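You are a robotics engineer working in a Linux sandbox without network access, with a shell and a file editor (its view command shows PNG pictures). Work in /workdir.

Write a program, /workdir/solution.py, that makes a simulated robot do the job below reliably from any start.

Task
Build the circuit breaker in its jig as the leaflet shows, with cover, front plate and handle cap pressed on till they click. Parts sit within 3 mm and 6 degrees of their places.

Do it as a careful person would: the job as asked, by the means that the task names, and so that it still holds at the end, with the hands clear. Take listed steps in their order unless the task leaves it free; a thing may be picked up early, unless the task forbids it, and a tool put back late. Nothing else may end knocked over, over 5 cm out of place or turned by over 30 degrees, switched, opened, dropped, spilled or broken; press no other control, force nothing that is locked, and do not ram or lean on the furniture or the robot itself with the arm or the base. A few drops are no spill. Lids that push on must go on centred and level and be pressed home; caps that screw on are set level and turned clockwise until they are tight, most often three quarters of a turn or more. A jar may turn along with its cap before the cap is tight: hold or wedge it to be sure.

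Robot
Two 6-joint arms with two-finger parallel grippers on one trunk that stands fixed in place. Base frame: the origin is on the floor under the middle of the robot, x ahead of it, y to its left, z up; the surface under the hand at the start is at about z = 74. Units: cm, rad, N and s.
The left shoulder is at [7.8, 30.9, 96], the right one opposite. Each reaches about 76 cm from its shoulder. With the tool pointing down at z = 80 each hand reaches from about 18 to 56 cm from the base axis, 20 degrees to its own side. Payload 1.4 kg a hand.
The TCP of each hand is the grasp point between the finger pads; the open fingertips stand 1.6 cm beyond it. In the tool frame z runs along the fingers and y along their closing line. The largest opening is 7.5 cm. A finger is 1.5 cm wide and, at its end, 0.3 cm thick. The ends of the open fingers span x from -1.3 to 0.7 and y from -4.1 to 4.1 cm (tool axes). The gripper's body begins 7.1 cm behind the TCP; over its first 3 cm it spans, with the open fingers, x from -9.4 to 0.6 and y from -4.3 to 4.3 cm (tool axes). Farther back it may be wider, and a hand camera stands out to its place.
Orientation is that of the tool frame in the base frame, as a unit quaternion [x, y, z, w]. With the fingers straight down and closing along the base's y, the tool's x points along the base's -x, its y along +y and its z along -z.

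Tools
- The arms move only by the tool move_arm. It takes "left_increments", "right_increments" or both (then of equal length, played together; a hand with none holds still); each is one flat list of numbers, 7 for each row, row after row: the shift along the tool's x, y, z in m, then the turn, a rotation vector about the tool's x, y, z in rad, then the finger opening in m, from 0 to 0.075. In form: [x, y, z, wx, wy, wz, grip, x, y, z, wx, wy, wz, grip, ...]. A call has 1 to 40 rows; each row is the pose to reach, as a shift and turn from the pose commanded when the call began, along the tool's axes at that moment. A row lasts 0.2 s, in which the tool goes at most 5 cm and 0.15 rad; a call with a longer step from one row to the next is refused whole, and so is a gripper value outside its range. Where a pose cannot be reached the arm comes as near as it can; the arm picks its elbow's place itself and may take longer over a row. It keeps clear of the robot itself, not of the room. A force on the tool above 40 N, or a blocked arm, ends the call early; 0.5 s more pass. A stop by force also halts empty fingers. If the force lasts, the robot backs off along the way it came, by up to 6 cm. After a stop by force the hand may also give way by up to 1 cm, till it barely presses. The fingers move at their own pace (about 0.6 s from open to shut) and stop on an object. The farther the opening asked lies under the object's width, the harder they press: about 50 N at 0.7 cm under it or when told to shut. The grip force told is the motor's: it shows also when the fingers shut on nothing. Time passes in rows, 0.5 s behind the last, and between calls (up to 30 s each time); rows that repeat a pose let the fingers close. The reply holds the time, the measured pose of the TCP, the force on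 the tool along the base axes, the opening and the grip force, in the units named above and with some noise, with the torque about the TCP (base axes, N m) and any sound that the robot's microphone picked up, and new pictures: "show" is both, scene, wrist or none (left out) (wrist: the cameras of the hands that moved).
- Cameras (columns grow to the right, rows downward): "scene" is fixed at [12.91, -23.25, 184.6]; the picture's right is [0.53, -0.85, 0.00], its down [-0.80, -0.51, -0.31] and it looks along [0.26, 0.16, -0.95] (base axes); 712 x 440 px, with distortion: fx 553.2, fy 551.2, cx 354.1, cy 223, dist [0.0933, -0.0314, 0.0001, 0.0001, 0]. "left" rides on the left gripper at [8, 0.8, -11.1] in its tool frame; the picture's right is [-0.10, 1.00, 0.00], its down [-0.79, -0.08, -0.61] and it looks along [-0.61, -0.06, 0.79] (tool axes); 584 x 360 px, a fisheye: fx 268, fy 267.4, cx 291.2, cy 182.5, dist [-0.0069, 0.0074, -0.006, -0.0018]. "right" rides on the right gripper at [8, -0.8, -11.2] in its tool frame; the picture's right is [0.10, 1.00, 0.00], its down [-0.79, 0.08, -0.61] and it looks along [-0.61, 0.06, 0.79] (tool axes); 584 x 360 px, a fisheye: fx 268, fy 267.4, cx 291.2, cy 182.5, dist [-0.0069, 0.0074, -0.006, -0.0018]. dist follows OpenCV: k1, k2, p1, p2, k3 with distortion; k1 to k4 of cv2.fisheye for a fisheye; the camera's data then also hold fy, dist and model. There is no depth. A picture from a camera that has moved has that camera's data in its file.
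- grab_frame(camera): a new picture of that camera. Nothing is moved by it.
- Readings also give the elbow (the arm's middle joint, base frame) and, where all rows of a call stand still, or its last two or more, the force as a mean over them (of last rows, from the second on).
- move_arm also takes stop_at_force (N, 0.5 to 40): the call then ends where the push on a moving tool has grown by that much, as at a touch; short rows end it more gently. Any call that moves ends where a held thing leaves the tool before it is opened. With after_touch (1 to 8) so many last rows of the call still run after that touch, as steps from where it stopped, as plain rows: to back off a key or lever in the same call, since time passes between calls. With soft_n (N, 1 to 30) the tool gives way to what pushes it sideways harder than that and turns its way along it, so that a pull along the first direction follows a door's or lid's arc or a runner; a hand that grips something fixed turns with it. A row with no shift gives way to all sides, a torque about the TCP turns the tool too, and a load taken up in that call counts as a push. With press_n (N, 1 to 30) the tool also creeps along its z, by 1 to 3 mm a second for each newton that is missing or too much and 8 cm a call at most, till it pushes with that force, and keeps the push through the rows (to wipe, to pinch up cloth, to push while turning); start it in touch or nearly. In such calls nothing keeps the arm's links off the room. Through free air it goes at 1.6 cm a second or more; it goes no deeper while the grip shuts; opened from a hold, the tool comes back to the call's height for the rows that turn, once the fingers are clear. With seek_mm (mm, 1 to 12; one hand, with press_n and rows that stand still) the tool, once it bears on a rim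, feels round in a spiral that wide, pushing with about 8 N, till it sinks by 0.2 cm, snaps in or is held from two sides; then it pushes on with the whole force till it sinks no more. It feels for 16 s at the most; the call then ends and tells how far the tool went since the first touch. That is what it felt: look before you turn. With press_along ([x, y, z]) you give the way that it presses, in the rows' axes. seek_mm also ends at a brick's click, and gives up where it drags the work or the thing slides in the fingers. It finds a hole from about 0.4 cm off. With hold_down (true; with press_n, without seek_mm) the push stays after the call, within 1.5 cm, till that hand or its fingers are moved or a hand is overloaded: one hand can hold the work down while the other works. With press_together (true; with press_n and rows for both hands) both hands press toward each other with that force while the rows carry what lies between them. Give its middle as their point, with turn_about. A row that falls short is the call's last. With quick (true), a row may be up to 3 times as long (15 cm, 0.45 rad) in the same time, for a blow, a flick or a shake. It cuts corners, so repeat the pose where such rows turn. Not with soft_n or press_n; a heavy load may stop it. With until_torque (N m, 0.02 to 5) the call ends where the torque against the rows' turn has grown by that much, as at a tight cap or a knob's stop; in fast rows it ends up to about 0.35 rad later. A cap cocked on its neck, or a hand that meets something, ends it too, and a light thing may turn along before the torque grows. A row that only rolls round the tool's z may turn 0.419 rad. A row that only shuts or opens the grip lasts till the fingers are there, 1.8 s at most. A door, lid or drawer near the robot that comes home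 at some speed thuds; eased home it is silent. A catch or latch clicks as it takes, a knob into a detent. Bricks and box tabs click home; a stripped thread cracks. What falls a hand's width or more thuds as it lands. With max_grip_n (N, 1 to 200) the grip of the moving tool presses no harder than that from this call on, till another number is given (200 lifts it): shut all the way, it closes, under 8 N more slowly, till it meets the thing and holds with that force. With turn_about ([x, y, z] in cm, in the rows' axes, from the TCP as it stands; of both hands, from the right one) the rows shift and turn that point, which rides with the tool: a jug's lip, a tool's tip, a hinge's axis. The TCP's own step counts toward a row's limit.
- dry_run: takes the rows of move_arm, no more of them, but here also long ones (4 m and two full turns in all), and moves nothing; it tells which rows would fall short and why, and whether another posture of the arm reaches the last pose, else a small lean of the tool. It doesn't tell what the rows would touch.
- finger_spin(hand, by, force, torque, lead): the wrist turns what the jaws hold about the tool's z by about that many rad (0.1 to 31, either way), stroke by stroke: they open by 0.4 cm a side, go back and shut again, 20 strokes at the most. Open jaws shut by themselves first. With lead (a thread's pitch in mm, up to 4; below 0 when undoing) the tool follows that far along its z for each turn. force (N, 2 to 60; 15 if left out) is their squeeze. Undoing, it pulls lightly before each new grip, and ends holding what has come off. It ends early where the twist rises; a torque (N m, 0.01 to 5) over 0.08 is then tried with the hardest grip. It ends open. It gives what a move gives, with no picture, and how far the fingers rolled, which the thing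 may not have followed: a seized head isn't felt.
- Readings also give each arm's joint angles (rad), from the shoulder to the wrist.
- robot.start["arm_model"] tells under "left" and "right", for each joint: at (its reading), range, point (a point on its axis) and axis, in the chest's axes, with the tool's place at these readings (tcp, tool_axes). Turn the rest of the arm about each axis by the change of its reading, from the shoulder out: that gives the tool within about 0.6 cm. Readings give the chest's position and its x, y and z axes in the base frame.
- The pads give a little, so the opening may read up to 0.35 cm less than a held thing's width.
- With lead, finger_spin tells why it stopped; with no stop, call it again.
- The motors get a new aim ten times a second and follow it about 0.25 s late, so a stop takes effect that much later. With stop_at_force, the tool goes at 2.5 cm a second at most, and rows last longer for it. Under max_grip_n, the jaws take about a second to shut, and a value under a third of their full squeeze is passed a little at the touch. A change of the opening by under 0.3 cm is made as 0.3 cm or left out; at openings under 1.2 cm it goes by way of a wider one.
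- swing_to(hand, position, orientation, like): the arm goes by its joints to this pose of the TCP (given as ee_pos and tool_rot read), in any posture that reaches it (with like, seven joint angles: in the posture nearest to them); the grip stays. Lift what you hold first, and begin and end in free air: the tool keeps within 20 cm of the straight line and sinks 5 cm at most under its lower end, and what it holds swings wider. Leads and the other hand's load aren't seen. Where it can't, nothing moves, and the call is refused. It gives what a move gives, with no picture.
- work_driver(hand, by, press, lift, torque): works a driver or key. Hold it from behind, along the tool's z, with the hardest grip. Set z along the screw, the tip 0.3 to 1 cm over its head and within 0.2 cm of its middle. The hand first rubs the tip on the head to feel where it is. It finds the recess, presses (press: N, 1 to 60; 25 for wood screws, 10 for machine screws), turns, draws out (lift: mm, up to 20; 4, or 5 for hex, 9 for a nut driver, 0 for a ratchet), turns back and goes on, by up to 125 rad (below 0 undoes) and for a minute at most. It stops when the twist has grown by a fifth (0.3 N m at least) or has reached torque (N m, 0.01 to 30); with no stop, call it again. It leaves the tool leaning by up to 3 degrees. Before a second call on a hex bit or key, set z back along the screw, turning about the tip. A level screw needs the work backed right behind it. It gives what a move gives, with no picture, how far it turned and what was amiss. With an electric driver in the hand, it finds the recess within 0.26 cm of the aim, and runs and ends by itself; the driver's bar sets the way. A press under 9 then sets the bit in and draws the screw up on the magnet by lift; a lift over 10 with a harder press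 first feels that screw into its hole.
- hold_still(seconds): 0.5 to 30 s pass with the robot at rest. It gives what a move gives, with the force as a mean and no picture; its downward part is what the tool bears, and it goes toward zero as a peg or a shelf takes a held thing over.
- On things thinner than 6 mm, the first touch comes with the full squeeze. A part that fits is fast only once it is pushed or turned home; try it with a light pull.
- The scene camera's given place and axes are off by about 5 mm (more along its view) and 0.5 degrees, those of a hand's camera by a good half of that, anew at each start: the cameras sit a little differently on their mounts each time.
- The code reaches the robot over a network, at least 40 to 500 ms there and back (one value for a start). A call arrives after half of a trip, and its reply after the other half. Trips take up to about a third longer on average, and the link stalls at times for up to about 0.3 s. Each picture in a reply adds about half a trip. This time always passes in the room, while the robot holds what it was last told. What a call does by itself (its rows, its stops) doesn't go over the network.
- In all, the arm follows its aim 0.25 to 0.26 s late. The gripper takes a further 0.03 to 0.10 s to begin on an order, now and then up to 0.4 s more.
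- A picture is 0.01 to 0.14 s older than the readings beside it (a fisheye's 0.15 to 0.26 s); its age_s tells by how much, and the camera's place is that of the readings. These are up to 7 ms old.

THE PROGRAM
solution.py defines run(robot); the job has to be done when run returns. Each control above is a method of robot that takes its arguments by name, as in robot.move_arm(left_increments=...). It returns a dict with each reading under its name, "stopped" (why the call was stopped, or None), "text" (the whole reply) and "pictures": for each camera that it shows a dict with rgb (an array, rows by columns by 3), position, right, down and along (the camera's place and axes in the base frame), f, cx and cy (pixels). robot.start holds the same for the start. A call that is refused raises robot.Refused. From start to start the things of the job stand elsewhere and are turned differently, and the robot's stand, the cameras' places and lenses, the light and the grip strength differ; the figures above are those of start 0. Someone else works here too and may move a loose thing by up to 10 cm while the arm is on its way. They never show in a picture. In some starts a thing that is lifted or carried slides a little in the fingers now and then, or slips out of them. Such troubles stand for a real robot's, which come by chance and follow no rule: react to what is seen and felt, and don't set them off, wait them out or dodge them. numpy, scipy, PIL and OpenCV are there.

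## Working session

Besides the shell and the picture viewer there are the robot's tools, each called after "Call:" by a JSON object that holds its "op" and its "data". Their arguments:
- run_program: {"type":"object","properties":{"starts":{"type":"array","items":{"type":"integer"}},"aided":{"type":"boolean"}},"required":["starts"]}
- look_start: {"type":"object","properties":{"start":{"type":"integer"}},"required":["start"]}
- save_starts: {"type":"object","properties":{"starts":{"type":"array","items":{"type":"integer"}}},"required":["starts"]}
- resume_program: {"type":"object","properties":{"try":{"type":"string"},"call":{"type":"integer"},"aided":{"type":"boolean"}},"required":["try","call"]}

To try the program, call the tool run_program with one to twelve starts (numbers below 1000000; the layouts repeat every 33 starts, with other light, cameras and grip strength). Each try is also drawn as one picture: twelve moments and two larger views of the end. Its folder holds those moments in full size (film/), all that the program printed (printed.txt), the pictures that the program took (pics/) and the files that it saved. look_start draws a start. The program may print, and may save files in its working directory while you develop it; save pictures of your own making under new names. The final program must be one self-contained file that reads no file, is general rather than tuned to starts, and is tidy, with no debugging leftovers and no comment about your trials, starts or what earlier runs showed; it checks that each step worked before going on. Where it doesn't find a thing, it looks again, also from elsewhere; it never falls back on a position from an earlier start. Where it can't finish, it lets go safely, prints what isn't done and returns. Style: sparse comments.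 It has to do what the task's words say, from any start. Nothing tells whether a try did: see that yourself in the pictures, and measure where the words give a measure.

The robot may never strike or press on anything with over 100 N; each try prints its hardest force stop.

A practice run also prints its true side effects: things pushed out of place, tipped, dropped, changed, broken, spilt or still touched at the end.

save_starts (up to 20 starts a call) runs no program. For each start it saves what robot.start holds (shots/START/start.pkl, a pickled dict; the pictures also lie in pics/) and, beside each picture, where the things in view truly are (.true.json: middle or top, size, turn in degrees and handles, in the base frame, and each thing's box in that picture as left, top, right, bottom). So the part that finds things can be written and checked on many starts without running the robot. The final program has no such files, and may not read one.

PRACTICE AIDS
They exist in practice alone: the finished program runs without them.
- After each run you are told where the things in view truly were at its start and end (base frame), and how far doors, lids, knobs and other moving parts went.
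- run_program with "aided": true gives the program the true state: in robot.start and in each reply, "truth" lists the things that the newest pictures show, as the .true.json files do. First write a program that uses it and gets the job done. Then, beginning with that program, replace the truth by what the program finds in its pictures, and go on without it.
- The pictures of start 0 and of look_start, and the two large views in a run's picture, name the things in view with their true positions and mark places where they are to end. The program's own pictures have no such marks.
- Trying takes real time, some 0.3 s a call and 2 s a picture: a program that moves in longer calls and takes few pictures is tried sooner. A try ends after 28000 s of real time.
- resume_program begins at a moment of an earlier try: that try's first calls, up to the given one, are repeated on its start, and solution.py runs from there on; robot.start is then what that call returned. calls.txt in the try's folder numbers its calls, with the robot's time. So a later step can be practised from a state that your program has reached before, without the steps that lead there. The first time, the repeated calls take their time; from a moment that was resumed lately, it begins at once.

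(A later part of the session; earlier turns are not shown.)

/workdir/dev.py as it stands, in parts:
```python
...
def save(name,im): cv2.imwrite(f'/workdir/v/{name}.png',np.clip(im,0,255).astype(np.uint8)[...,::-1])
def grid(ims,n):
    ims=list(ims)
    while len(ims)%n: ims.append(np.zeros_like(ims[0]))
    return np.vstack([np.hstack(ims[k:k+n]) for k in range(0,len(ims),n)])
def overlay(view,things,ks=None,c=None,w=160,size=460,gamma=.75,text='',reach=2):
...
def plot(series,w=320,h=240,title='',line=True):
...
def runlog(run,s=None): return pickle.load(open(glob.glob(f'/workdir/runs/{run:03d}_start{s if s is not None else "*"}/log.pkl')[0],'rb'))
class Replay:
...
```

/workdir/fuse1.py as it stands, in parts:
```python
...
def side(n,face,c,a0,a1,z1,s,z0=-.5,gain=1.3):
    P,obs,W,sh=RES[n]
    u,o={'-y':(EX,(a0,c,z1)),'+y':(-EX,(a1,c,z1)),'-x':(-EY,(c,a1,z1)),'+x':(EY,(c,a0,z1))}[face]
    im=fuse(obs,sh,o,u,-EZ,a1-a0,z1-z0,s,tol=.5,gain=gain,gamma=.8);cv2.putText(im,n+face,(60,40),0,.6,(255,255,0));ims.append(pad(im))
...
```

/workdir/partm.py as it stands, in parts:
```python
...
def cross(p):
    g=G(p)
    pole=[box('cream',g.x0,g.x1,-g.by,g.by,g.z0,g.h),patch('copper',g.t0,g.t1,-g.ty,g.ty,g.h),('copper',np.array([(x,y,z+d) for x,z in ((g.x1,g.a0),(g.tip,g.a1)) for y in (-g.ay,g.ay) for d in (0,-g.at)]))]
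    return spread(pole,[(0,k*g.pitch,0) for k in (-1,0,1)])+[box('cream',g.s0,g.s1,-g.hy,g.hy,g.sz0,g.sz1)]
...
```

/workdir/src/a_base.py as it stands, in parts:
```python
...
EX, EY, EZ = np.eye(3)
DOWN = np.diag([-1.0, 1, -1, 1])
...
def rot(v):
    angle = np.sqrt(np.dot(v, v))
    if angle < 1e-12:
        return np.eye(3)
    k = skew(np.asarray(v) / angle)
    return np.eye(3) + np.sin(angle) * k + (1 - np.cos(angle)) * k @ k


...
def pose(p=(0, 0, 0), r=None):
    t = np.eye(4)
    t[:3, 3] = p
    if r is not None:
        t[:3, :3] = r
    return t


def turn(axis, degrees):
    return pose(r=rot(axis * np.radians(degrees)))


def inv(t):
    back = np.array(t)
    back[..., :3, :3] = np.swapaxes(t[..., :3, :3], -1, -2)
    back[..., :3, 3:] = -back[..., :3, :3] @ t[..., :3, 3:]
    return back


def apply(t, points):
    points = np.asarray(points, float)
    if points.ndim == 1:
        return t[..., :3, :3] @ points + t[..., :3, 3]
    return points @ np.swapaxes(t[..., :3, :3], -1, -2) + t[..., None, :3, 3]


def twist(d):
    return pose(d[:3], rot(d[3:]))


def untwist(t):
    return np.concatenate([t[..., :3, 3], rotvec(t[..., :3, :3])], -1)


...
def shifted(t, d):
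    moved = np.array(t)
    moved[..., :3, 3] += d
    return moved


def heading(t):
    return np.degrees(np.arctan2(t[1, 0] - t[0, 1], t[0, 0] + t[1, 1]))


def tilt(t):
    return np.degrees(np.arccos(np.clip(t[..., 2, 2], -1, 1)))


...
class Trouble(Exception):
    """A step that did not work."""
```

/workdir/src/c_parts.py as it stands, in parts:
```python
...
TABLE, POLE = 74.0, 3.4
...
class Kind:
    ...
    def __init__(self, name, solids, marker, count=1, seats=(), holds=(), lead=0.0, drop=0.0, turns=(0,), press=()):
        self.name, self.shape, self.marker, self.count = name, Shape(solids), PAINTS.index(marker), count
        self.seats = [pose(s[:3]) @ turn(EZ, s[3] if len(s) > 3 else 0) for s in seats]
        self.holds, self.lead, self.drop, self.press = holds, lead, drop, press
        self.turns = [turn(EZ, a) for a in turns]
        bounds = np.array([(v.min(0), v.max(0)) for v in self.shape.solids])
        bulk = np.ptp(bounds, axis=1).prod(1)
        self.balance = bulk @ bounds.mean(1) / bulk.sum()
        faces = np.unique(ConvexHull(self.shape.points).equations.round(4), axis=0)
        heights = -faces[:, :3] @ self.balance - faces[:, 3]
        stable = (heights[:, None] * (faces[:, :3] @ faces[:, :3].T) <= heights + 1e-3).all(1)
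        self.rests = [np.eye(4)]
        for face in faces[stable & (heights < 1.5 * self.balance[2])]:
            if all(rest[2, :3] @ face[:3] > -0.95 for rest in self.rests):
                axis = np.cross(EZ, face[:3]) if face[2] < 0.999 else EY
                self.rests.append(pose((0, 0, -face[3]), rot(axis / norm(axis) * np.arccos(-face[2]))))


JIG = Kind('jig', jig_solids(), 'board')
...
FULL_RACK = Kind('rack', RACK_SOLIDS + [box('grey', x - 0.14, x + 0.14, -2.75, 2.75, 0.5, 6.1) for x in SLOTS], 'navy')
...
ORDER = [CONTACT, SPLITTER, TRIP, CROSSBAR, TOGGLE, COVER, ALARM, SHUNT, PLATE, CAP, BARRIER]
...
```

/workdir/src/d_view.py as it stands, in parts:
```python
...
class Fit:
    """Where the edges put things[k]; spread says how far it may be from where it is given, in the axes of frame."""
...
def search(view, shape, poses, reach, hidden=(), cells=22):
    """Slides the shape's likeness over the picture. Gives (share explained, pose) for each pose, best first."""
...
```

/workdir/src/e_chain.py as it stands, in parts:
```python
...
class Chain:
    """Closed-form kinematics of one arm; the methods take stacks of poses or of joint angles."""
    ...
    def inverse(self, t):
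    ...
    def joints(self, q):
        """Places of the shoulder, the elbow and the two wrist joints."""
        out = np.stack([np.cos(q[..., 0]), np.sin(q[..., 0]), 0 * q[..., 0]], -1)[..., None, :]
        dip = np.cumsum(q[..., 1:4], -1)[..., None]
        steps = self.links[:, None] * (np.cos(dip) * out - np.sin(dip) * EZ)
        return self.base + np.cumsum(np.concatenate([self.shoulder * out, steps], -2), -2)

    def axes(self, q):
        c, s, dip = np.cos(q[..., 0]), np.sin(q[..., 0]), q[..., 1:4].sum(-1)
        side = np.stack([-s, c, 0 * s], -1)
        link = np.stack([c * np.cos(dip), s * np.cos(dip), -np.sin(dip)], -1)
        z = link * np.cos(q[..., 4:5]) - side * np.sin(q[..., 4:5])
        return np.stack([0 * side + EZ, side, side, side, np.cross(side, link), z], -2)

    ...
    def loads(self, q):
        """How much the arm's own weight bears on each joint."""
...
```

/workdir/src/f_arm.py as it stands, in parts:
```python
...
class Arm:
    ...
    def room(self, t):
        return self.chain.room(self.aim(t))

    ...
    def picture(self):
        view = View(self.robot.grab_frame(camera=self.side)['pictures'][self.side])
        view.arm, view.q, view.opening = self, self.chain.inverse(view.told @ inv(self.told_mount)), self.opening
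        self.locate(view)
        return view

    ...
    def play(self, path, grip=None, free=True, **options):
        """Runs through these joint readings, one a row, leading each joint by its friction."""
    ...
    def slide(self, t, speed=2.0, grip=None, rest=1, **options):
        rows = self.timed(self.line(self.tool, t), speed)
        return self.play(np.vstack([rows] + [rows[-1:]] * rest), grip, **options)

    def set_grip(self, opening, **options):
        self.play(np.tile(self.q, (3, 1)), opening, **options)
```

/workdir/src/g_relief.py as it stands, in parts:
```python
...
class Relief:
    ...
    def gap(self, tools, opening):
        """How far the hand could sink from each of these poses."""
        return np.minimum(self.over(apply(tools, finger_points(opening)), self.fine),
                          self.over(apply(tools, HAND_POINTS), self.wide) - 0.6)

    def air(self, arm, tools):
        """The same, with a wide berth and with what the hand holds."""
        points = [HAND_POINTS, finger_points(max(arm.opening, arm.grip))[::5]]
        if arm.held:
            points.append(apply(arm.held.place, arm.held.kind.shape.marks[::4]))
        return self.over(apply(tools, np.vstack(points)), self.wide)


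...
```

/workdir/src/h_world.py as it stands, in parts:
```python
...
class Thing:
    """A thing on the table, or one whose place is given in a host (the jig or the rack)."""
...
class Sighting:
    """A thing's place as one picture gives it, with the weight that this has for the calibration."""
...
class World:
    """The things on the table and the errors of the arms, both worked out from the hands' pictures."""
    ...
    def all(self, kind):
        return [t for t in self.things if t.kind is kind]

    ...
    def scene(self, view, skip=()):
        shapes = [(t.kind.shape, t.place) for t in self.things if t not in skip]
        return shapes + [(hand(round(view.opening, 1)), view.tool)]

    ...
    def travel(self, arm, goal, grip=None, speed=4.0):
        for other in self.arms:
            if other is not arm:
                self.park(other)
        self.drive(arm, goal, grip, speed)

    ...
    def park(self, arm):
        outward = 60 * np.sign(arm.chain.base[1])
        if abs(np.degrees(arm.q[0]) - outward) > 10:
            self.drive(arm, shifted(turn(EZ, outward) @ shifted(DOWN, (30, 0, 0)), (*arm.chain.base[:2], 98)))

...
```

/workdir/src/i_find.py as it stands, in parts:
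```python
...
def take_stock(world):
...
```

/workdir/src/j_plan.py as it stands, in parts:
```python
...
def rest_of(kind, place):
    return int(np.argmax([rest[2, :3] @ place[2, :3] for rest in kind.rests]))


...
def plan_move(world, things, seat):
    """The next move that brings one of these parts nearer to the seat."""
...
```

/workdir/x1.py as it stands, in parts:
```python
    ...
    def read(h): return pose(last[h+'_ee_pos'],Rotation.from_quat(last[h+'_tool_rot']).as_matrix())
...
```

```bash
cd /workdir && cat > src/k_work.py <<'E'


# ---------------------------------------------------------------- taking a part

def swung(kind, place, axis, degrees):
    middle = apply(place, kind.shape.centre)
    return pose(middle) @ turn(axis, degrees) @ pose(-middle) @ place


def sight(world, view, thing, place, reach):
    """The thing near that place, as a close picture shows it: (score, fit)."""
    shape, hidden = thing.kind.shape, world.scene(view, [thing])
    likeness, guess = search(view, shape, [swung(thing.kind, place, EZ, a) for a in (0, -10, 10, -20, 20)], reach, hidden)[0]
    fit = Fit(view, [(shape, place)] + hidden, 0, (2, 2, 0.25, 0.008, 0.008, 0.3), (6, 4, 3, 2, 2, 2), guess=guess)
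    return likeness + fit.score, fit


def confirm(world, view, thing):
    """Corrects the place of a part from a close picture; False if it is not there."""
    score, fit = sight(world, view, thing, thing.place, 1.5)
    say('   seen %.2f' % score, (fit.place - thing.place)[:3, 3], '%.1f' % heading(fit.place @ inv(thing.place)))
    if score > 1.1:
        thing.local = inv(thing.host.place) @ fit.place if thing.host else fit.place
    return score > 1.1


def stand_off(world, plan):
    tool, relief = plan.thing.place @ plan.grasp, world.relief([plan.thing])
    for back, up in ((5, 4), (3, 5), (0, 6), (5, 2.5), (0, 4)):
        way = np.array([shifted(tool, EZ * up - tool[:3, 2] * s) for s in np.linspace(0, back, 6)])
        if plan.arm.room(way).min() > 0 and relief.gap(way, plan.opening).min() > 0.8:
            break
    return way[-1], up


def fetch(world, plan):
    arm, thing = plan.arm, plan.thing
    aside, up = stand_off(world, plan)
    world.travel(arm, aside, plan.opening)
    if not confirm(world, arm.picture(), thing):
        raise Trouble('it is not there')
    tool = thing.place @ plan.grasp
    arm.slide(shifted(tool, EZ * up), rest=0)
    arm.slide(tool, 1.5)
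    arm.set_grip(0)
    off = untwist(inv(tool) @ arm.tool)
    say('   grip %.2f of %.2f' % (arm.opening, plan.width), off[:3], np.degrees(off[3:]))
    if not plan.width - 0.5 < arm.opening < plan.span + 0.3:
        raise Trouble('it is not in the hand')
    world.things.remove(thing)
    arm.held = Thing(thing.kind, inv(plan.grasp @ twist(off * (1, 0, 1, 0, 1, 0))))


# ---------------------------------------------------------------- putting it down

def in_hand(world, view):
    held = view.arm.held
    shapes = [(held.kind.shape, view.tool @ held.place)] + world.scene(view)
    fit = Fit(view, shapes, 0, (0.5, 0.1, 0.5, 0.02, 0.15, 0.05), (8, 6, 4, 3, 2, 2), view.tool)
    off = untwist(inv(view.tool) @ fit.place @ inv(held.place))
    say('   hand %.2f' % fit.score, off[:3], np.degrees(off[3:]))
    return inv(view.tool) @ fit.place


def host_place(world, view, seat):
    """Where the picture puts the jig."""
    jig, held = world.all(JIG)[0], view.arm.held
    shapes = [(JIG.shape, jig.place)] + world.scene(view, [jig]) + [(t.kind.shape, view.tool @ t.place) for t in [held] if t]
    fit = Fit(view, shapes, 0, (0.3, 0.3, 0.3, 0.005, 0.005, 0.01), (6, 4, 3, 2, 2, 2), pose((jig.place @ seat)[:3, 3]))
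    off = untwist(inv(seat) @ inv(jig.place) @ fit.place @ seat)
    say('   jig %.2f %d' % (fit.score, fit.seen), off[:3], np.degrees(off[3:]))
    return fit.place


def let_go(world, plan, place, host=None):
    arm = plan.arm
    arm.set_grip(plan.width + (0.6 if host else 1.5), free=False)
    world.things.append(Thing(arm.held.kind, place, host))
    arm.held = None
    arm.slide(shifted(arm.tool, EZ * 3), 1.5, rest=0)
    return world.things[-1]


def put_down(world, plan):
    arm, kind = plan.arm, plan.thing.kind
    world.travel(arm, shifted(plan.goal @ plan.grasp, EZ * 2))
    arm.held.local = in_hand(world, arm.picture())
    arm.slide(shifted(plan.goal @ inv(arm.held.place), -EZ * 0.5), 0.7, free=False)
    place, rest = arm.tool @ arm.held.place, kind.rests[rest_of(kind, plan.goal)]
    say('   down', (place - plan.goal)[:3, 3])
    level = turn(EZ, heading(place @ inv(rest))) @ rest
    let_go(world, plan, shifted(level, (apply(place, kind.balance) - apply(level, kind.balance)) * (1, 1, 0) + EZ * TABLE))


def insert(world, plan):
    arm, kind, jig = plan.arm, plan.thing.kind, world.all(JIG)[0]
    seat = jig.place @ plan.goal
    clear = max(0.8 - world.relief().air(arm, seat @ plan.grasp), kind.lead + 1)
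    world.travel(arm, shifted(seat @ plan.grasp, EZ * clear))
    for height in (kind.lead + 0.6, kind.lead + 0.2):
        view = arm.picture()
        seat = host_place(world, view, plan.goal) @ plan.goal
        held = in_hand(world, view)
        level = shifted(seat @ inv(held), EZ * ((arm.tool @ held)[2, 3] - seat[2, 3]))
        arm.slide(level, rest=0)
        arm.slide(shifted(seat @ inv(held), EZ * height), 1)
        off = untwist(inv(seat) @ arm.tool @ held)
        say('   hover', off[:3], np.degrees(off[3:]))
    arm.slide(shifted(seat @ inv(held), EZ * (plan.drop - 0.3)), 0.5, free=False)
    off = untwist(inv(seat) @ arm.tool @ held)
    say('   in', off[:3], np.degrees(off[3:]), arm.force)
    if off[2] > plan.drop + 0.3 or kind.press:
        arm.slide(shifted(arm.tool, EZ * 0.01), 1, free=False)
        reply = arm.play(np.tile(arm.q, (10, 1)), free=False, press_n=12, seek_mm=4, press_along=list(-arm.tool[2, :3]))
        off = untwist(inv(seat) @ arm.tool @ held)
        say('   seek', off[:3], np.degrees(off[3:]), arm.force, reply['stopped'], reply['text'][-300:])
    thing = let_go(world, plan, plan.goal, jig)
    view = arm.picture()
    seat = host_place(world, view, plan.goal) @ plan.goal
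    fit = Fit(view, [(kind.shape, seat)] + world.scene(view, [thing]), 0, (0.3, 0.3, 0.8, 0.1, 0.1, 0.1), (8, 6, 4, 3, 2, 2))
    off = untwist(inv(seat) @ fit.place)
    say('   check %.2f' % fit.score, off[:3], np.degrees(off[3:]))


def install(world, kind, seat):
    jig = world.all(JIG)[0]
    for _ in range(6):
        plan = plan_move(world, [t for t in world.all(kind) if t.host is not jig], seat)
        say(kind.name, seat[:3, 3], describe(world, plan))
        fetch(world, plan)
        if plan.drop is None:
            put_down(world, plan)
        else:
            insert(world, plan)
            return
E
cat > devlog.py <<'E'


import pickle, time, traceback, sys
np.set_printoptions(precision=2,suppress=True,linewidth=170)
LINES=[]
def say(*a):
    LINES.append('%d '%(len(TAP.log) if 'TAP' in globals() else 0)+' '.join(map(str,a)))
    if globals().get('LOUD'): print(LINES[-1])
def describe(w,p):
    g=p.grasp;a=p.thing.place@g;b=(w.all(JIG)[0].place@p.goal if p.drop is not None else p.goal)@g
    return '%s %s %s%s%.0f/%.0f%s=%.1f'%(p.thing.kind.name[:4],p.thing.middle[:2].round(),p.arm.side[0].upper(),'xy'[int(abs(g[1,1])>.5)],tilt(a@DOWN),tilt(b@DOWN),'>%s'%p.goal[:2,3].round() if p.drop is None else 'd%.1f'%p.drop if p.drop>0 else '',p.cost)
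class Tap:
    def __init__(s, robot): s.r=robot;s.start=robot.start;s.Refused=robot.Refused;s.log=[];s.extra={};s.marks={}
    def __getattr__(s, name):
        def call(**kw):
            r=getattr(s.r,name)(**kw);s.log.append((name,kw,dict(r)));return r
        return call
    def dump(s):
        pickle.dump(dict(start=dict(s.start),log=s.log,extra=s.extra,marks=s.marks),open('log.pkl','wb'));open('say.txt','w').write('\n'.join(LINES)+'\n')
def freeze(w):
    things=list({id(t):t for t in w.things+[s.thing for s in w.sightings]+[t.host for t in w.things if t.host]}.values())
    ix=lambda t:[id(x) for x in things].index(id(t))
    return dict(things=[(t.kind.name,t.local.copy(),ix(t.host) if t.host else None,t in w.things,{k:v for k,v in vars(t).items() if k not in('kind','local','host')}) for t in things],
        arms=[{k:(v if k!='held' or not v else (v.kind.name,v.local)) for k,v in vars(a).items() if k not in('robot','chain')} for a in w.arms],
        sightings=[(w.arms.index(s.arm),ix(s.thing),{k:v for k,v in vars(s).items() if k not in('arm','thing')}) for s in w.sightings],
        more={k:v for k,v in vars(w).items() if k not in('arms','things','sightings')})
def thaw(w,d):
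    K={k.name:k for k in globals().values() if isinstance(k,Kind) and k is not FULL_RACK}
    T=[Thing(K[n],l) for n,l,*_ in d['things']]
    for t,(_,_,h,_,m) in zip(T,d['things']): t.host=None if h is None else T[h];vars(t).update(m)
    w.things=[t for t,x in zip(T,d['things']) if x[3]];w.sightings=[]
    for a,v in zip(w.arms,d['arms']):
        vars(a).update(v)
        if a.held: a.held=Thing(K[a.held[0]],a.held[1])
    for a,t,v in d['sightings']:
        s=Sighting.__new__(Sighting);vars(s).update(v);s.arm,s.thing=w.arms[a],T[t];w.sightings.append(s)
    vars(w).update(d['more']);return w
def mark(w,tag):
    if 'TAP' in globals(): TAP.marks[len(TAP.log)]=(tag,pickle.loads(pickle.dumps(freeze(w))))
if 'run' in globals():
  _run=run
  def run(robot):
    global TAP
    TAP=Tap(robot);t0=time.time();c0=time.process_time()
    try: _run(TAP)
    except Exception: traceback.print_exc(limit=-3,file=sys.stdout)
    print('calls',len(TAP.log),'pictures',sum(n=='grab_frame' for n,_,_ in TAP.log),'real',round(time.time()-t0),'cpu',round(time.process_time()-c0))
    TAP.dump()
E
cat > x3.py <<'E'


def run(robot):
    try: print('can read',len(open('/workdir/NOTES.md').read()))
    except Exception as e: print('no read',e)
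    world=World(robot);take_stock(world)
    for kind in ORDER[:3]:
        for n,seat in enumerate(kind.seats):
            mark(world,(kind.name,n));install(world,kind,seat)
    for arm in world.arms: world.park(arm)
E
sed -i 's/        self.holds, self.lead, self.drop, self.press = holds, lead, drop, press/&/' src/c_parts.py
sed -i "2a exec(compile(open('/workdir/devlog.py').read(),'devlog.py','exec'));LOUD=True" dev.py
cat build.sh; ./build.sh x3.py devlog.py; python -c "import solution"; rm -f res5.pkl res6.pkl jigfit.pkl fit_c*.pkl fit_fixed.pkl fit_plate.pkl fit_split.pkl fit_t*.pkl; df -h /workdir | tail -1
```

```text
#!/bin/bash
cd /workdir; cat src/*.py "$@" > solution.py
/dev/vda        252G  2.2G   80G   3% /
```

Call:
{"op": "run_program", "data": {"starts": [26,15]}}

```text
start 26: the program ran to its end; ended at 285 s after 113 calls; force stops 0; side effects: mccb chute2 is still touched; picture: runs/012_start26/film.png
truly, at the start (base frame, cm): fixed contact middle [43.0, 1.6, 75.7], turned -83.0 degrees; splitter pack middle [43.6, -25.3, 76.0], turned -141.0 degrees; trip unit middle [51.9, -22.1, 76.2], turned -95.0 degrees; fixed contact middle [39.8, 8.8, 75.7], turned 19.0 degrees; splitter pack middle [45.6, 6.7, 76.0], turned 169.0 degrees; trip unit middle [43.8, -33.1, 76.2], turned 44.0 degrees; fixed contact middle [25.5, -12.3, 75.7], turned -149.0 degrees; splitter pack middle [52.7, 8.9, 76.0], turned -17.0 degrees; trip unit middle [32.6, -54.3, 76.2], turned 172.0 degrees; contact crossbar middle [29.8, 5.7, 75.3], turned -23.0 degrees; toggle mechanism middle [36.8, 32.5, 77.8], turned -116.0 degrees; alarm switch middle [39.6, -49.1, 75.1], turned -170.0 degrees; shunt release middle [52.6, -45.2, 75.1], turned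 95.0 degrees; phase barrier middle [36.1, 24.0, 77.3], turned 0.0 degrees; phase barrier middle [38.7, 24.0, 77.3], turned 0.0 degrees; phase barrier middle [41.3, 24.0, 77.3], turned 0.0 degrees
truly, at the end (base frame, cm): fixed contact middle [45.2, -9.9, 77.0], turned -90.0 degrees; splitter pack middle [44.6, -10.1, 79.1], turned -82.0 degrees; trip unit middle [51.9, -22.1, 76.2], turned -95.0 degrees; fixed contact middle [45.1, -13.4, 77.0], turned -89.0 degrees; splitter pack middle [45.6, 6.7, 76.0], turned 169.0 degrees; trip unit middle [43.8, -33.1, 76.2], turned 44.0 degrees; fixed contact middle [45.1, -6.5, 77.0], turned -90.0 degrees; splitter pack middle [52.7, 8.9, 76.0], turned -18.0 degrees; trip unit middle [32.6, -54.3, 76.2], turned 172.0 degrees; contact crossbar middle [29.8, 5.7, 75.3], turned -23.0 degrees; toggle mechanism middle [36.8, 32.5, 77.8], turned -116.0 degrees; alarm switch middle [39.6, -49.1, 75.1], turned -170.0 degrees; shunt release middle [52.6, -45.2, 75.1], turned 95.0 degrees; phase barrier middle [38.7, 24.0, 77.3], turned 0.0 degrees; phase barrier middle [41.3, 24.0, 77.3], turned 0.0 degrees; phase barrier middle [43.9, 24.0, 77.3], turned 0.0 degrees
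can read 4144
Traceback (most recent call last):
  File "solution.py", line 915, in travel
    self.drive(arm, goal, grip, speed)
    ~~~~~~~~~~^^^^^^^^^^^^^^^^^^^^^^^^
  File "solution.py", line 919, in drive
    rows = arm.timed(route(arm, goal, self.relief()), speed)
                     ~~~~~^^^^^^^^^^^^^^^^^^^^^^^^^^
  File "solution.py", line 804, in route
    raise Trouble('no free way for the %s hand' % arm.side)
<run_path>.Trouble: no free way for the left hand
calls 113 pictures 33 real 366 cpu 56

start 15: the program ran to its end; ended at 534 s after 225 calls; force stops 0; side effects: none; picture: runs/012_start15/film.png
truly, at the start (base frame, cm): fixed contact middle [39.4, 1.5, 75.7], turned -110.0 degrees; splitter pack middle [52.7, -4.3, 76.0], turned -162.0 degrees; trip unit middle [41.4, -47.7, 76.2], turned 64.0 degrees; fixed contact middle [45.8, 28.0, 75.7], turned -145.0 degrees; splitter pack middle [64.9, 6.0, 76.0], turned 57.0 degrees; trip unit middle [54.9, -19.3, 76.2], turned -50.0 degrees; fixed contact middle [52.5, 9.0, 75.7], turned 155.0 degrees; splitter pack middle [28.4, -6.5, 76.0], turned -158.0 degrees; trip unit middle [47.1, -29.9, 76.2], turned -77.0 degrees; contact crossbar middle [28.2, 2.2, 75.3], turned -146.0 degrees; toggle mechanism middle [46.8, -0.4, 77.8], turned 162.0 degrees; alarm switch middle [54.7, -27.1, 75.1], turned 32.0 degrees; shunt release middle [38.0, -57.6, 75.1], turned -155.0 degrees; phase barrier middle [36.1, 19.0, 77.3], turned 0.0 degrees; phase barrier middle [38.7, 19.0, 77.3], turned 0.0 degrees; phase barrier middle [41.3, 19.0, 77.3], turned 0.0 degrees
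truly, at the end (base frame, cm): fixed contact middle [45.2, -15.0, 77.0], turned -90.0 degrees; splitter pack middle [44.7, -11.6, 77.8], turned -90.0 degrees; trip unit middle [34.7, -11.9, 79.3], turned -88.0 degrees; fixed contact middle [45.1, -18.4, 77.0], turned -90.0 degrees; splitter pack middle [44.7, -18.5, 77.8], turned -90.0 degrees; trip unit middle [54.2, -19.4, 76.2], turned -51.0 degrees; fixed contact middle [45.2, -11.6, 77.0], turned -90.0 degrees; splitter pack middle [44.2, -15.0, 78.5], turned -90.0 degrees; trip unit middle [34.6, -15.1, 77.5], turned -89.0 degrees; contact crossbar middle [28.2, 2.2, 75.3], turned -146.0 degrees; toggle mechanism middle [46.8, -0.4, 77.8], turned 162.0 degrees; alarm switch middle [54.7, -27.1, 75.1], turned 32.0 degrees; shunt release middle [38.0, -57.6, 75.1], turned -155.0 degrees; phase barrier middle [38.7, 19.0, 77.3], turned 0.0 degrees; phase barrier middle [41.3, 19.0, 77.3], turned 0.0 degrees; phase barrier middle [43.9, 19.0, 77.3], turned 0.0 degrees
can read 4144
calls 225 pictures 58 real 635 cpu 72
```

```bash
cd /workdir && cat runs/012_start15/say.txt | cut -c1-420; tail -22 runs/012_start26/say.txt | cut -c1-420
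```

```text
34 fixed contact [5.17 0.   1.31] fixe [38.  2.] Rx10/10=0.9
37    seen 1.92 [-0.01  0.03  0.43] 0.0
40    grip 1.42 of 1.42 [ 0.07 -0.08  0.01] [ 0.03  0.26 -0.23]
42    jig 0.77 1263 [ 0.15 -0.13 -0.03] [-0.08  0.02 -0.08]
42    hand 0.68 [ 0.22 -0.05 -0.04] [ 0.98 -0.75  0.4 ]
44    hover [0.1  0.15 2.55] [ 0.23 -0.13  0.04]
45    jig 0.76 1233 [ 0.18 -0.19 -0.14] [-0.16  0.04 -0.08]
45    hand 0.76 [ 0.19 -0.04  0.01] [ 0.71 -0.59  0.25]
47    hover [0.02 0.26 2.5 ] [ 0.37 -0.42 -0.48]
48    in [0.1  0.24 2.34] [ 0.46 -0.03 -0.12] [-6.2 -1.1 22.8]
50    seek [-0.91 -0.25  0.88] [-1.5   0.74  0.57] [1.4 1.7 2.3] stopped in row 10 (right hand): it sank and bears again, or is held from two sides; the commanded pose is now the measured one 873]
the right tool went since the first touch: [-0.89, -0.43, -1.84]
chest position: [0.0, 0.0, 96.0]
chest axes: [[1.0, 0.0, 0.0001], [0.0, 1.0, 0.0], [-0.0001, 0.0, 1.0]]
stopped in row 10 (right hand): it sank and bears again, or is held from two sides; the commanded pose is now the measured one
53    jig 0.73 1300 [ 0.15 -0.06  0.06] [-0.16 -0.04  0.01]
53    check 0.25 [-0.07  0.06  0.16] [ 4.57  1.06 -2.45]
53 fixed contact [5.17 3.4  1.31] fixe [51. 10.] Ly0/0>[38.  6.]=2.5
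56    seen 1.80 [ 0.6  -0.19  0.39] -0.4
59    grip 1.92 of 1.94 [-0.04 -0.23  0.33] [0.36 0.03 0.2 ]
61    hand 0.72 [-0.    0.   -0.14] [ 0.38 -6.54 -1.44]
62    down [-0.29  0.22  0.73]
64 fixed contact [5.17 3.4  1.31] fixe [38.  6.] Rx10/10=0.9
67    seen 2.03 [-0.05  0.29  0.47] -0.1
70    grip 1.44 of 1.42 [0.01 0.03 0.1 ] [ 0.1   0.23 -0.04]
72    jig 0.79 1148 [ 0.17 -0.1  -0.02] [-0.26 -0.    0.04]
72    hand 0.75 [-0.05 -0.03  0.06] [ 0.28 -0.18 -0.02]
74    hover [-0.06 -0.03  1.15] [0.02 0.29 0.09]
75    jig 0.78 1174 [ 0.19 -0.15 -0.03] [-0.33  0.03  0.02]
75    hand 0.76 [-0.12 -0.02  0.14] [-0.01  0.63  0.39]
77    hover [-0.08 -0.01  0.65] [0.33 0.21 0.1 ]
78    in [-0.14  0.14  0.24] [ 0.33 -0.12  0.06] [-1.4 -0.5  2.9]
81    jig 0.76 1282 [ 0.19 -0.01  0.1 ] [-0.23 -0.19  0.1 ]
81    check 0.89 [-0.05 -0.32  0.61] [ 1.02 -0.45 -0.86]
81 fixed contact [ 5.17 -3.4   1.31] fixe [44. 28.] Lx0/0>[39.  6.]=2.4
84    seen 1.94 [-0.19 -0.29  0.25] -0.7
87    grip 1.42 of 1.42 [0.06 0.04 0.09] [-0.05 -0.14  0.13]
89    hand 0.81 [-0.01 -0.02  0.08] [-0.36  0.15 -0.76]
90    down [ 0.1  -0.06  0.19]
92 fixed contact [ 5.17 -3.4   1.31] fixe [39.  5.] Rx0/0=0.7
95    seen 1.95 [0.12 0.44 0.38] 0.4
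98    grip 1.44 of 1.42 [-0.03 -0.01  0.07] [-0.1   0.02 -0.25]
100    jig 0.81 993 [ 0.06 -0.24 -0.23] [-0.18  0.31 -0.07]
100    hand 0.79 [ 0.09 -0.02  0.03] [0.45 0.45 0.46]
102    hover [-0.33 -0.15  0.91] [-0.12  0.34  0.22]
103    jig 0.83 973 [ 0.14 -0.18 -0.07] [-0.02  0.27  0.02]
103    hand 0.71 [ 0.08 -0.01  0.03] [-0.15  0.72  0.48]
105    hover [-0.29 -0.1   0.79] [-0.23  0.66 -0.14]
106    in [-0.28 -0.11  0.67] [-0.23  0.66 -0.06] [-0.5 -0.6  6.1]
108    seek [-0.19  0.09  0.14] [ 0.04 -2.74  0.44] [-1.8 -0.2  8.3] None  0.731, 1.532, -1.197]
right_elbow: [25.1, -23.01, 114.9]
right joints allow a turn about the tool's z of: [3.316, -0.698]
the right tool went since the first touch: [0.04, -0.01, -0.33]
chest position: [-0.01, 0.01, 96.0]
chest axes: [[1.0, 0.0, 0.0001], [0.0, 1.0, -0.0001], [-0.0001, 0.0001, 1.0]]
111    jig 0.76 1058 [ 0.01  0.01 -0.03] [-0.01  0.41  0.3 ]
111    check 0.80 [-0.08 -0.36  0.82] [ 0.96 -6.16 -0.8 ]
111 splitter pack [4.7  0.   1.66] spli [27. -6.] Ry0/0=0.8
113    seen 1.75 [-0.1   0.23  0.21] 0.6
116    grip 2.88 of 3.02 [ 0.05 -0.1   0.02] [ 0.12  0.18 -0.28]
118    jig 0.74 780 [ 0.03 -0.12 -0.02] [ 0.26  0.04 -0.25]
118    hand 0.75 [-0.25 -0.01  0.2 ] [-0.05  0.65 -0.83]
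120    hover [0.33 0.08 3.58] [ 0.27 -0.6  -0.16]
121    jig 0.74 784 [ 0.04 -0.14 -0.12] [ 0.16  0.07 -0.31]
121    hand 0.72 [-0.22 -0.01  0.17] [-0.3   0.6  -0.45]
123    hover [0.05 0.13 3.63] [ 0.16 -0.32  0.21]
124    in [ 0.3  -0.    2.96] [ 0.61 -1.11 -0.15] [ 0.1  0.4 22. ]
126    seek [0.23 0.21 3.16] [ 0.82 -1.94 -0.85] [-2.6 -1.1  8.2] None 8, 0.929, 1.532, 0.389]
right_elbow: [25.1, -23.6, 115.21]
right joints allow a turn about the tool's z of: [1.571, -2.443]
the right tool went since the first touch: [0.01, -0.01, -0.01]
chest position: [-0.01, 0.0, 96.0]
chest axes: [[1.0, 0.0, 0.0001], [0.0, 1.0, -0.0001], [-0.0001, 0.0001, 1.0]]
129    jig 0.77 883 [-0.09  0.07  0.06] [0.05 0.11 0.07]
129    check 0.30 [-0.73  0.04  0.93] [ 2.71 -1.    0.75]
129 splitter pack [4.7  3.4  1.66] spli [52. -4.] Rx10/10d0.2=2.5
131    seen 2.05 [0.25 0.34 0.21] 0.2
134    grip 2.54 of 2.54 [0.35 0.06 0.12] [0.32 0.56 0.2 ]
136    jig 0.74 1138 [ 0.19 -0.13 -0.05] [-0.26 -0.07 -0.18]
136    hand 0.68 [ 0.32 -0.02 -0.19] [ 1.26  0.14 -0.64]
138    hover [0.34 0.32 2.91] [ 0.43 -0.46  0.29]
139    jig 0.74 1168 [ 0.17 -0.13 -0.06] [-0.22 -0.08 -0.18]
139    hand 0.61 [0.08 0.09 0.17] [ 1.03 -1.33  0.36]
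141    hover [-0.1   0.    2.23] [ 0.16  0.34 -0.19]
142    in [-0.06  0.19  0.06] [ 0.47  0.34 -0.11] [-0.4  0.8  2.4]
145    jig 0.74 1204 [ 0.13 -0.16  0.03] [-0.28  0.16  0.01]
145    check 0.86 [-0.09 -0.12  0.39] [0.71 0.08 0.91]
145 splitter pack [ 4.7  -3.4   1.66] spli [64.  7.] Ly35/35>[38.  2.]=4.5
148    seen 2.09 [-0.02 -0.78 -0.49] 0.6
151    grip 2.88 of 3.02 [-0.49 -0.02 -0.  ] [ 0.01 -0.76  0.05]
153    hand 0.93 [-0.63 -0.03  0.21] [ 1.02 -1.72  0.38]
154    down [-0.21  0.1   0.26]
156 splitter pack [ 4.7  -3.4   1.66] spli [38.  2.] Ry0/0d1.1=2.2
159    seen 1.72 [0.15 0.57 0.19] 1.6
162    grip 2.92 of 3.02 [ 0.04 -0.11  0.05] [ 0.06  0.22 -0.58]
164    jig 0.77 709 [ 0.04 -0.17 -0.1 ] [ 0.01  0.41 -0.2 ]
164    hand 0.71 [ 0.12 -0.09 -0.21] [-2.21  0.45  0.22]
166    hover [ 0.   -0.07  2.53] [0.11 0.28 0.26]
167    jig 0.75 715 [-0.    0.02 -0.05] [-0.16  0.31  0.19]
167    hand 0.73 [ 0.04 -0.08 -0.09] [-2.89  0.42 -0.4 ]
169    hover [ 0.13 -0.06  2.17] [ 0.26 -0.14 -0.19]
170    in [-0.09 -0.08  0.94] [ 0.14 -0.02 -0.19] [-0.6 -0.8 -0.3]
173    jig 0.76 829 [-0.07  0.07  0.04] [-0.17  0.36  0.06]
173    check 0.79 [-0.15 -0.08  0.44] [ 0.17 -0.03 -0.45]
173 trip unit [-5.46  0.    1.31] trip [ 46. -29.] Ry0/0=0.6
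175    seen 1.38 [ 0.04 -0.09 -0.22] -1.0
178    grip 2.92 of 3.04 [ 0.03  0.1  -0.03] [-0.21  0.21 -0.06]
180    jig 0.80 920 [-0.14  0.07 -0.08] [-0.02  0.23  0.11]
180    hand 0.64 [-0.01  0.04 -0.06] [1.94 0.31 0.88]
182    hover [0.03 0.07 2.85] [ 0.22 -0.04  0.17]
183    jig 0.80 882 [-0.1   0.02 -0.02] [ 0.06  0.29 -0.01]
183    hand 0.62 [-0.02 -0.01 -0.06] [1.01 0.39 0.12]
185    hover [0.05 0.19 2.49] [0.37 0.07 0.37]
186    in [ 0.05 -0.02 -0.15] [ 0.02 -0.02  0.03] [ 0.2 -0.2  2. ]
189    jig 0.75 1030 [-0.14  0.04 -0.01] [ 0.03  0.16 -0.01]
189    check 0.83 [ 0.13  0.05 -0.11] [-0.36 -0.18  0.07]
189 trip unit [-5.46  3.4   1.31] trip [ 41. -47.] Rx0/0=2.0
191    seen 1.76 [ 0.03  0.03 -0.31] -0.1
194    grip 2.92 of 2.81 [ 0.01  0.08 -0.24] [-0.24  0.15  0.04]
196    jig 0.75 743 [ 0.04 -0.06 -0.06] [-0.28  0.33  0.2 ]
196    hand 0.67 [ 0.14  0.04 -0.1 ] [ 1.3   0.22 -0.25]
198    hover [0.11 0.19 3.15] [ 0.03 -0.33 -0.24]
199    jig 0.77 701 [ 0.04 -0.09 -0.05] [-0.32  0.28  0.14]
199    hand 0.76 [ 0.17  0.03 -0.17] [1.44 0.71 0.17]
201    hover [0.31 0.27 2.85] [ 0.61 -0.8  -0.06]
202    in [0.36 0.29 1.95] [ 0.44 -0.8  -0.3 ] [-0.2 -1.5 12.9]
204    seek [0.37 0.38 2.05] [ 0.28 -0.98 -0.86] [1.3 1.7 9.4] None 0, 1.782, 0.813, 1.51, -0.878]
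right_elbow: [18.27, -20.81, 118.8]
right joints allow a turn about the tool's z of: [3.142, -1.047]
the right tool went since the first touch: [0.03, -0.04, 0.01]
chest position: [-0.01, 0.0, 96.0]
chest axes: [[1.0, 0.0, 0.0001], [0.0, 1.0, 0.0], [-0.0001, 0.0, 1.0]]
207    jig 0.74 753 [ 0.09 -0.11  0.04] [-0.2   0.43  0.08]
207    check 0.92 [0.02 0.53 1.58] [19.29 -0.44  1.89]
207 trip unit [-5.46 -3.4   1.31] trip [ 54. -19.] Rx0/0=2.2
209    seen 1.68 [ 0.02 -0.15 -0.25] -1.2
212    grip 2.92 of 2.81 [ 0.05 -0.01 -0.26] [0.3  0.18 0.09]
215    jig 0.72 918 [ 0.06 -0.07 -0.12] [-0.24  0.3   0.18]
215    hand 0.22 [-0.28  0.02  0.22] [-0.43 -2.72 -1.25]
217    hover [-0.29  0.    2.6 ] [-0.15  0.27  0.08]
218    jig 0.72 878 [ 0.   -0.12 -0.11] [-0.33  0.25  0.08]
218    hand 0.16 [-0.16  0.05 -0.18] [-0.6   3.24  1.8 ]
220    hover [-0.04  0.04  2.51] [ 0.05 -0.13  0.19]
221    in [-0.05  0.01 -0.28] [-0.03  0.14 -0.04] [0.8 0.4 1.2]
224    jig 0.70 871 [ 0.08 -0.17 -0.02] [-0.03  0.22 -0.13]
224    check 0.09 [-0.31 -0.04  0.02] [ 1.35 -0.88 -0.22]
89    check 0.77 [-0.11  0.2   0.5 ] [-1.18 -1.48  1.32]
89 splitter pack [4.7  0.   1.66] spli [ 43. -25.] Ry0/0=0.6
91    seen 1.59 [-0.09  0.01  0.13] 0.5
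94    grip 2.90 of 3.02 [0.03 0.1  0.03] [0.03 0.35 0.26]
96    jig 0.83 743 [-0.07  0.14 -0.08] [-0.32  0.01  0.02]
96    hand 0.75 [ 0.22 -0.02 -0.07] [ 0.7  -0.04 -0.8 ]
98    hover [0.33 0.25 2.96] [ 0.42 -0.68 -0.16]
99    jig 0.81 748 [-0.02  0.06 -0.07] [-0.19 -0.05 -0.17]
99    hand 0.72 [ 0.24 -0.03 -0.09] [ 0.78 -0.22 -0.29]
101    hover [0.32 0.14 2.17] [ 0.33 -0.68 -0.14]
102    in [0.32 0.15 2.03] [ 0.92 -0.67  0.09] [ 1.5  0.5 10.7]
104    seek [0.29 0.28 2.04] [ 1.51 -0.55  0.88] [3.1 1.7 8.6] None .176, 1.012, 1.545, 0.384]
right_elbow: [26.71, -20.31, 112.21]
right joints allow a turn about the tool's z of: [1.571, -2.443]
the right tool went since the first touch: [0.03, -0.02, -0.01]
chest position: [-0.01, -0.02, 96.0]
chest axes: [[1.0, 0.0, 0.0001], [0.0, 1.0, 0.0], [-0.0001, 0.0, 1.0]]
107    jig 0.74 779 [0.15 0.09 0.16] [-0.28 -0.13 -0.2 ]
107    check 0.76 [ 0.11 -0.09  1.85] [  5.31 -10.91   6.26]
107 splitter pack [4.7  3.4  1.66] spli [51. 10.] Lx10/10d0.4=2.6
110    seen 1.87 [ 0.07 -0.26 -0.01] -0.9
113    grip 2.52 of 2.54 [0.35 0.05 0.06] [-0.08  0.19  0.11]
```

```bash
cd /workdir && export OMP_NUM_THREADS=1 OPENBLAS_NUM_THREADS=1; cat >> dev.py <<'E'
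class Resume(Replay):
    def __init__(s,d,n): Replay.__init__(s,d);s.n=n
def at(run,s,n):
    """world as of the last mark at or before call n, with a replaying robot"""
    d=runlog(run,s);m=max(k for k in d['marks'] if k<=n);r=Resume(d,m);w=thaw(World(r),d['marks'][m][1]);return w,r,d['marks'][m][0]
E
cat > t8.py <<'E'
from dev import *
import dev
dev.LOUD=False
ims=[];F0=Fit.__init__
def F(s,view,things,k,*a,**kw):
    F0(s,view,things,k,*a,**kw);things=list(things);things[k]=things[k][0],s.place
    if things[k][0] is not JIG.shape and r.n in want: ims.append(overlay(view,things,[k],w=130,size=400,text=f'{r.n} {s.score:.2f}'))
Fit.__init__=F
want=[int(a) for a in sys.argv[3:]]
for m in sorted({max(k for k in runlog(int(sys.argv[1]),int(sys.argv[2]))['marks'] if k<n) for n in want}):
    w,r,tag=at(int(sys.argv[1]),int(sys.argv[2]),m);kind=[k for k in ORDER if k.name==tag[0]][0];install(w,kind,kind.seats[tag[1]])
save('a',grid(ims,4))
E
python t8.py 12 15 67 75 81 113 121 129 139 145 183 189 199 218
```

```text
(no output)
```

View /workdir/v/a.png

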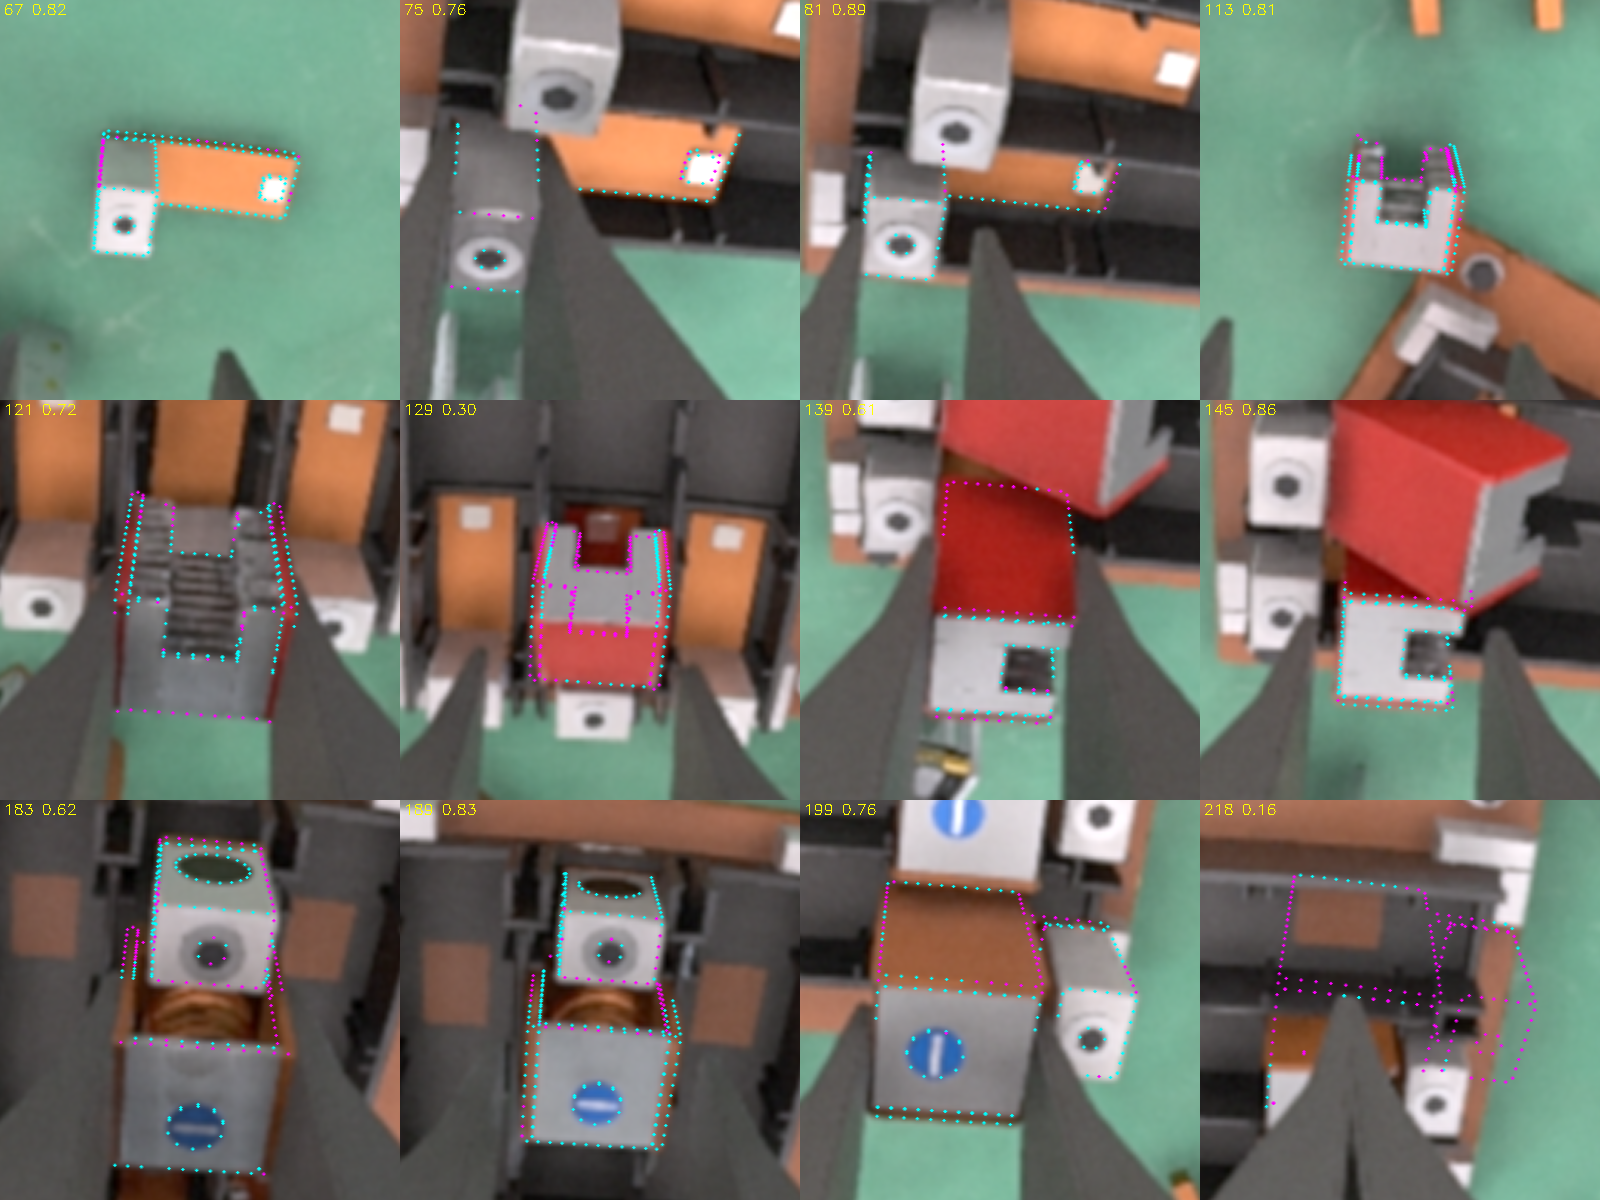

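```bash
cd /workdir && export OMP_NUM_THREADS=1 OPENBLAS_NUM_THREADS=1; cat > t9.py <<'E'
from dev import *
def track(d):
    out=[];S=d['start'];ch={h:Chain(S,h) for h in('left','right')}
    P=lambda r,h:pose(r[h+'_ee_pos'],Rotation.from_quat(r[h+'_tool_rot']).as_matrix())
    C={h:P(S,h) for h in ch};prev={h:ch[h].inverse(C[h]) for h in ch}
    for n,(name,kw,r) in enumerate(d['log']):
        if name!='move_arm': continue
        for h in ch:
            if h+'_increments' not in kw: continue
            R=np.reshape(kw[h+'_increments'],(-1,7));T=P(r,h);C[h]=C[h]@pose(R[-1,:3]*100,rot(R[-1,3:6]))
            odd=bool(r['stopped']) or 'press_n' in kw
            if odd: C[h]=T
            q=ch[h].inverse(T);c=ch[h].inverse(C[h]);ax=ch[h].axes(q);J=ch[h].joints(q);pts=np.vstack([ch[h].base,J,J[-1]])
            F=np.array(r[h+'_wrist_force']);M=np.array(r[h+'_moment'])
            tau=(ax*(np.cross((T[:3,3]-pts)/100,F)+M)).sum(1)
            out.append(dict(n=n+1,h=h,q=q,lag=c-q,tau=tau,odd=odd,moved=q-prev[h],F=F,stopped=r['stopped']));prev[h]=q
    return out
if __name__=='__main__':
    ims=[]
    for s in (15,26):
        d=runlog(12,s);O=[o for o in track(d) if not o['odd']]
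        for j in range(6):
            ims.append(plot([([o['lag'][j]*1000 for o in O if o['h']==h],[o['tau'][j] for o in O if o['h']==h]) for h in('left','right')],title=f'j{j+1}',line=False,w=280,h=220))
        for n,(name,kw,r) in enumerate(d['log']):
            if r.get('stopped'): print(s,n+1,r['stopped'])
    save('a',grid(ims,6))
    d=runlog(12,15);print(d['log'][212][2]['text']);print(d['log'][125][2]['text'][-700:])
E
python t9.py
```

```text
15 50 stopped in row 10 (right hand): it sank and bears again, or is held from two sides; the commanded pose is now the measured one
15 213 stopped in row 5 (right hand): the held thing left the tool; the commanded pose is now the measured one
time_s: 513.1
left_ee_pos: [22.34, 57.53, 98.21]
left_tool_rot: [-0.544, 0.838, 0.011, 0.03]
left_wrist_force: [0.0, -0.4, -0.1]
left_moment: [0.05, 0.02, -0.01]
left_opening: 4.48
left_finger_force: 0.1
left_joint angles: [-1.052, 0.293, 0.0, 1.47, 1.314, 1.564, 0.099]
left_elbow: [10.8, 38.4, 121.3]
right_ee_pos: [52.67, -18.39, 86.8]
right_tool_rot: [0.87, -0.493, -0.016, -0.016]
right_wrist_force: [0.1, -0.4, -0.9]
right_moment: [-0.01, 0.0, 0.02]
right_opening: 0.0
right_finger_force: 40.1
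right_joint angles: [0.318, 0.85, 0.0, 1.056, 1.232, 1.525, -1.794]
right_elbow: [26.71, -23.21, 113.39]
right joints allow a turn about the tool's z of: [1.047, -0.175]
chest position: [0.0, 0.0, 96.0]
chest axes: [[1.0, 0.0, 0.0], [0.0, 1.0, 0.0], [0.0, 0.0, 1.0]]
stopped in row 5 (right hand): the held thing left the tool; the commanded pose is now the measured one
inger_force: 0.0
left_joint angles: [-1.052, 0.309, 0.0, 1.45, 1.325, 1.567, 0.087]
left_elbow: [11.0, 38.7, 121.11]
right_ee_pos: [44.41, -14.78, 82.59]
right_tool_rot: [0.033, 0.999, 0.029, 0.021]
right_wrist_force: [-2.6, -1.1, 8.2]
right_mean force: [-0.61, -0.14, 9.86]
right_moment: [-0.04, -0.19, -0.03]
right_opening: 2.88
right_finger_force: 52.0
right_joint angles: [0.321, 0.756, 0.0, 1.398, 0.929, 1.532, 0.389]
right_elbow: [25.1, -23.6, 115.21]
right joints allow a turn about the tool's z of: [1.571, -2.443]
the right tool went since the first touch: [0.01, -0.01, -0.01]
chest position: [-0.01, 0.0, 96.0]
chest axes: [[1.0, 0.0, 0.0001], [0.0, 1.0, -0.0001], [-0.0001, 0.0001, 1.0]]
```

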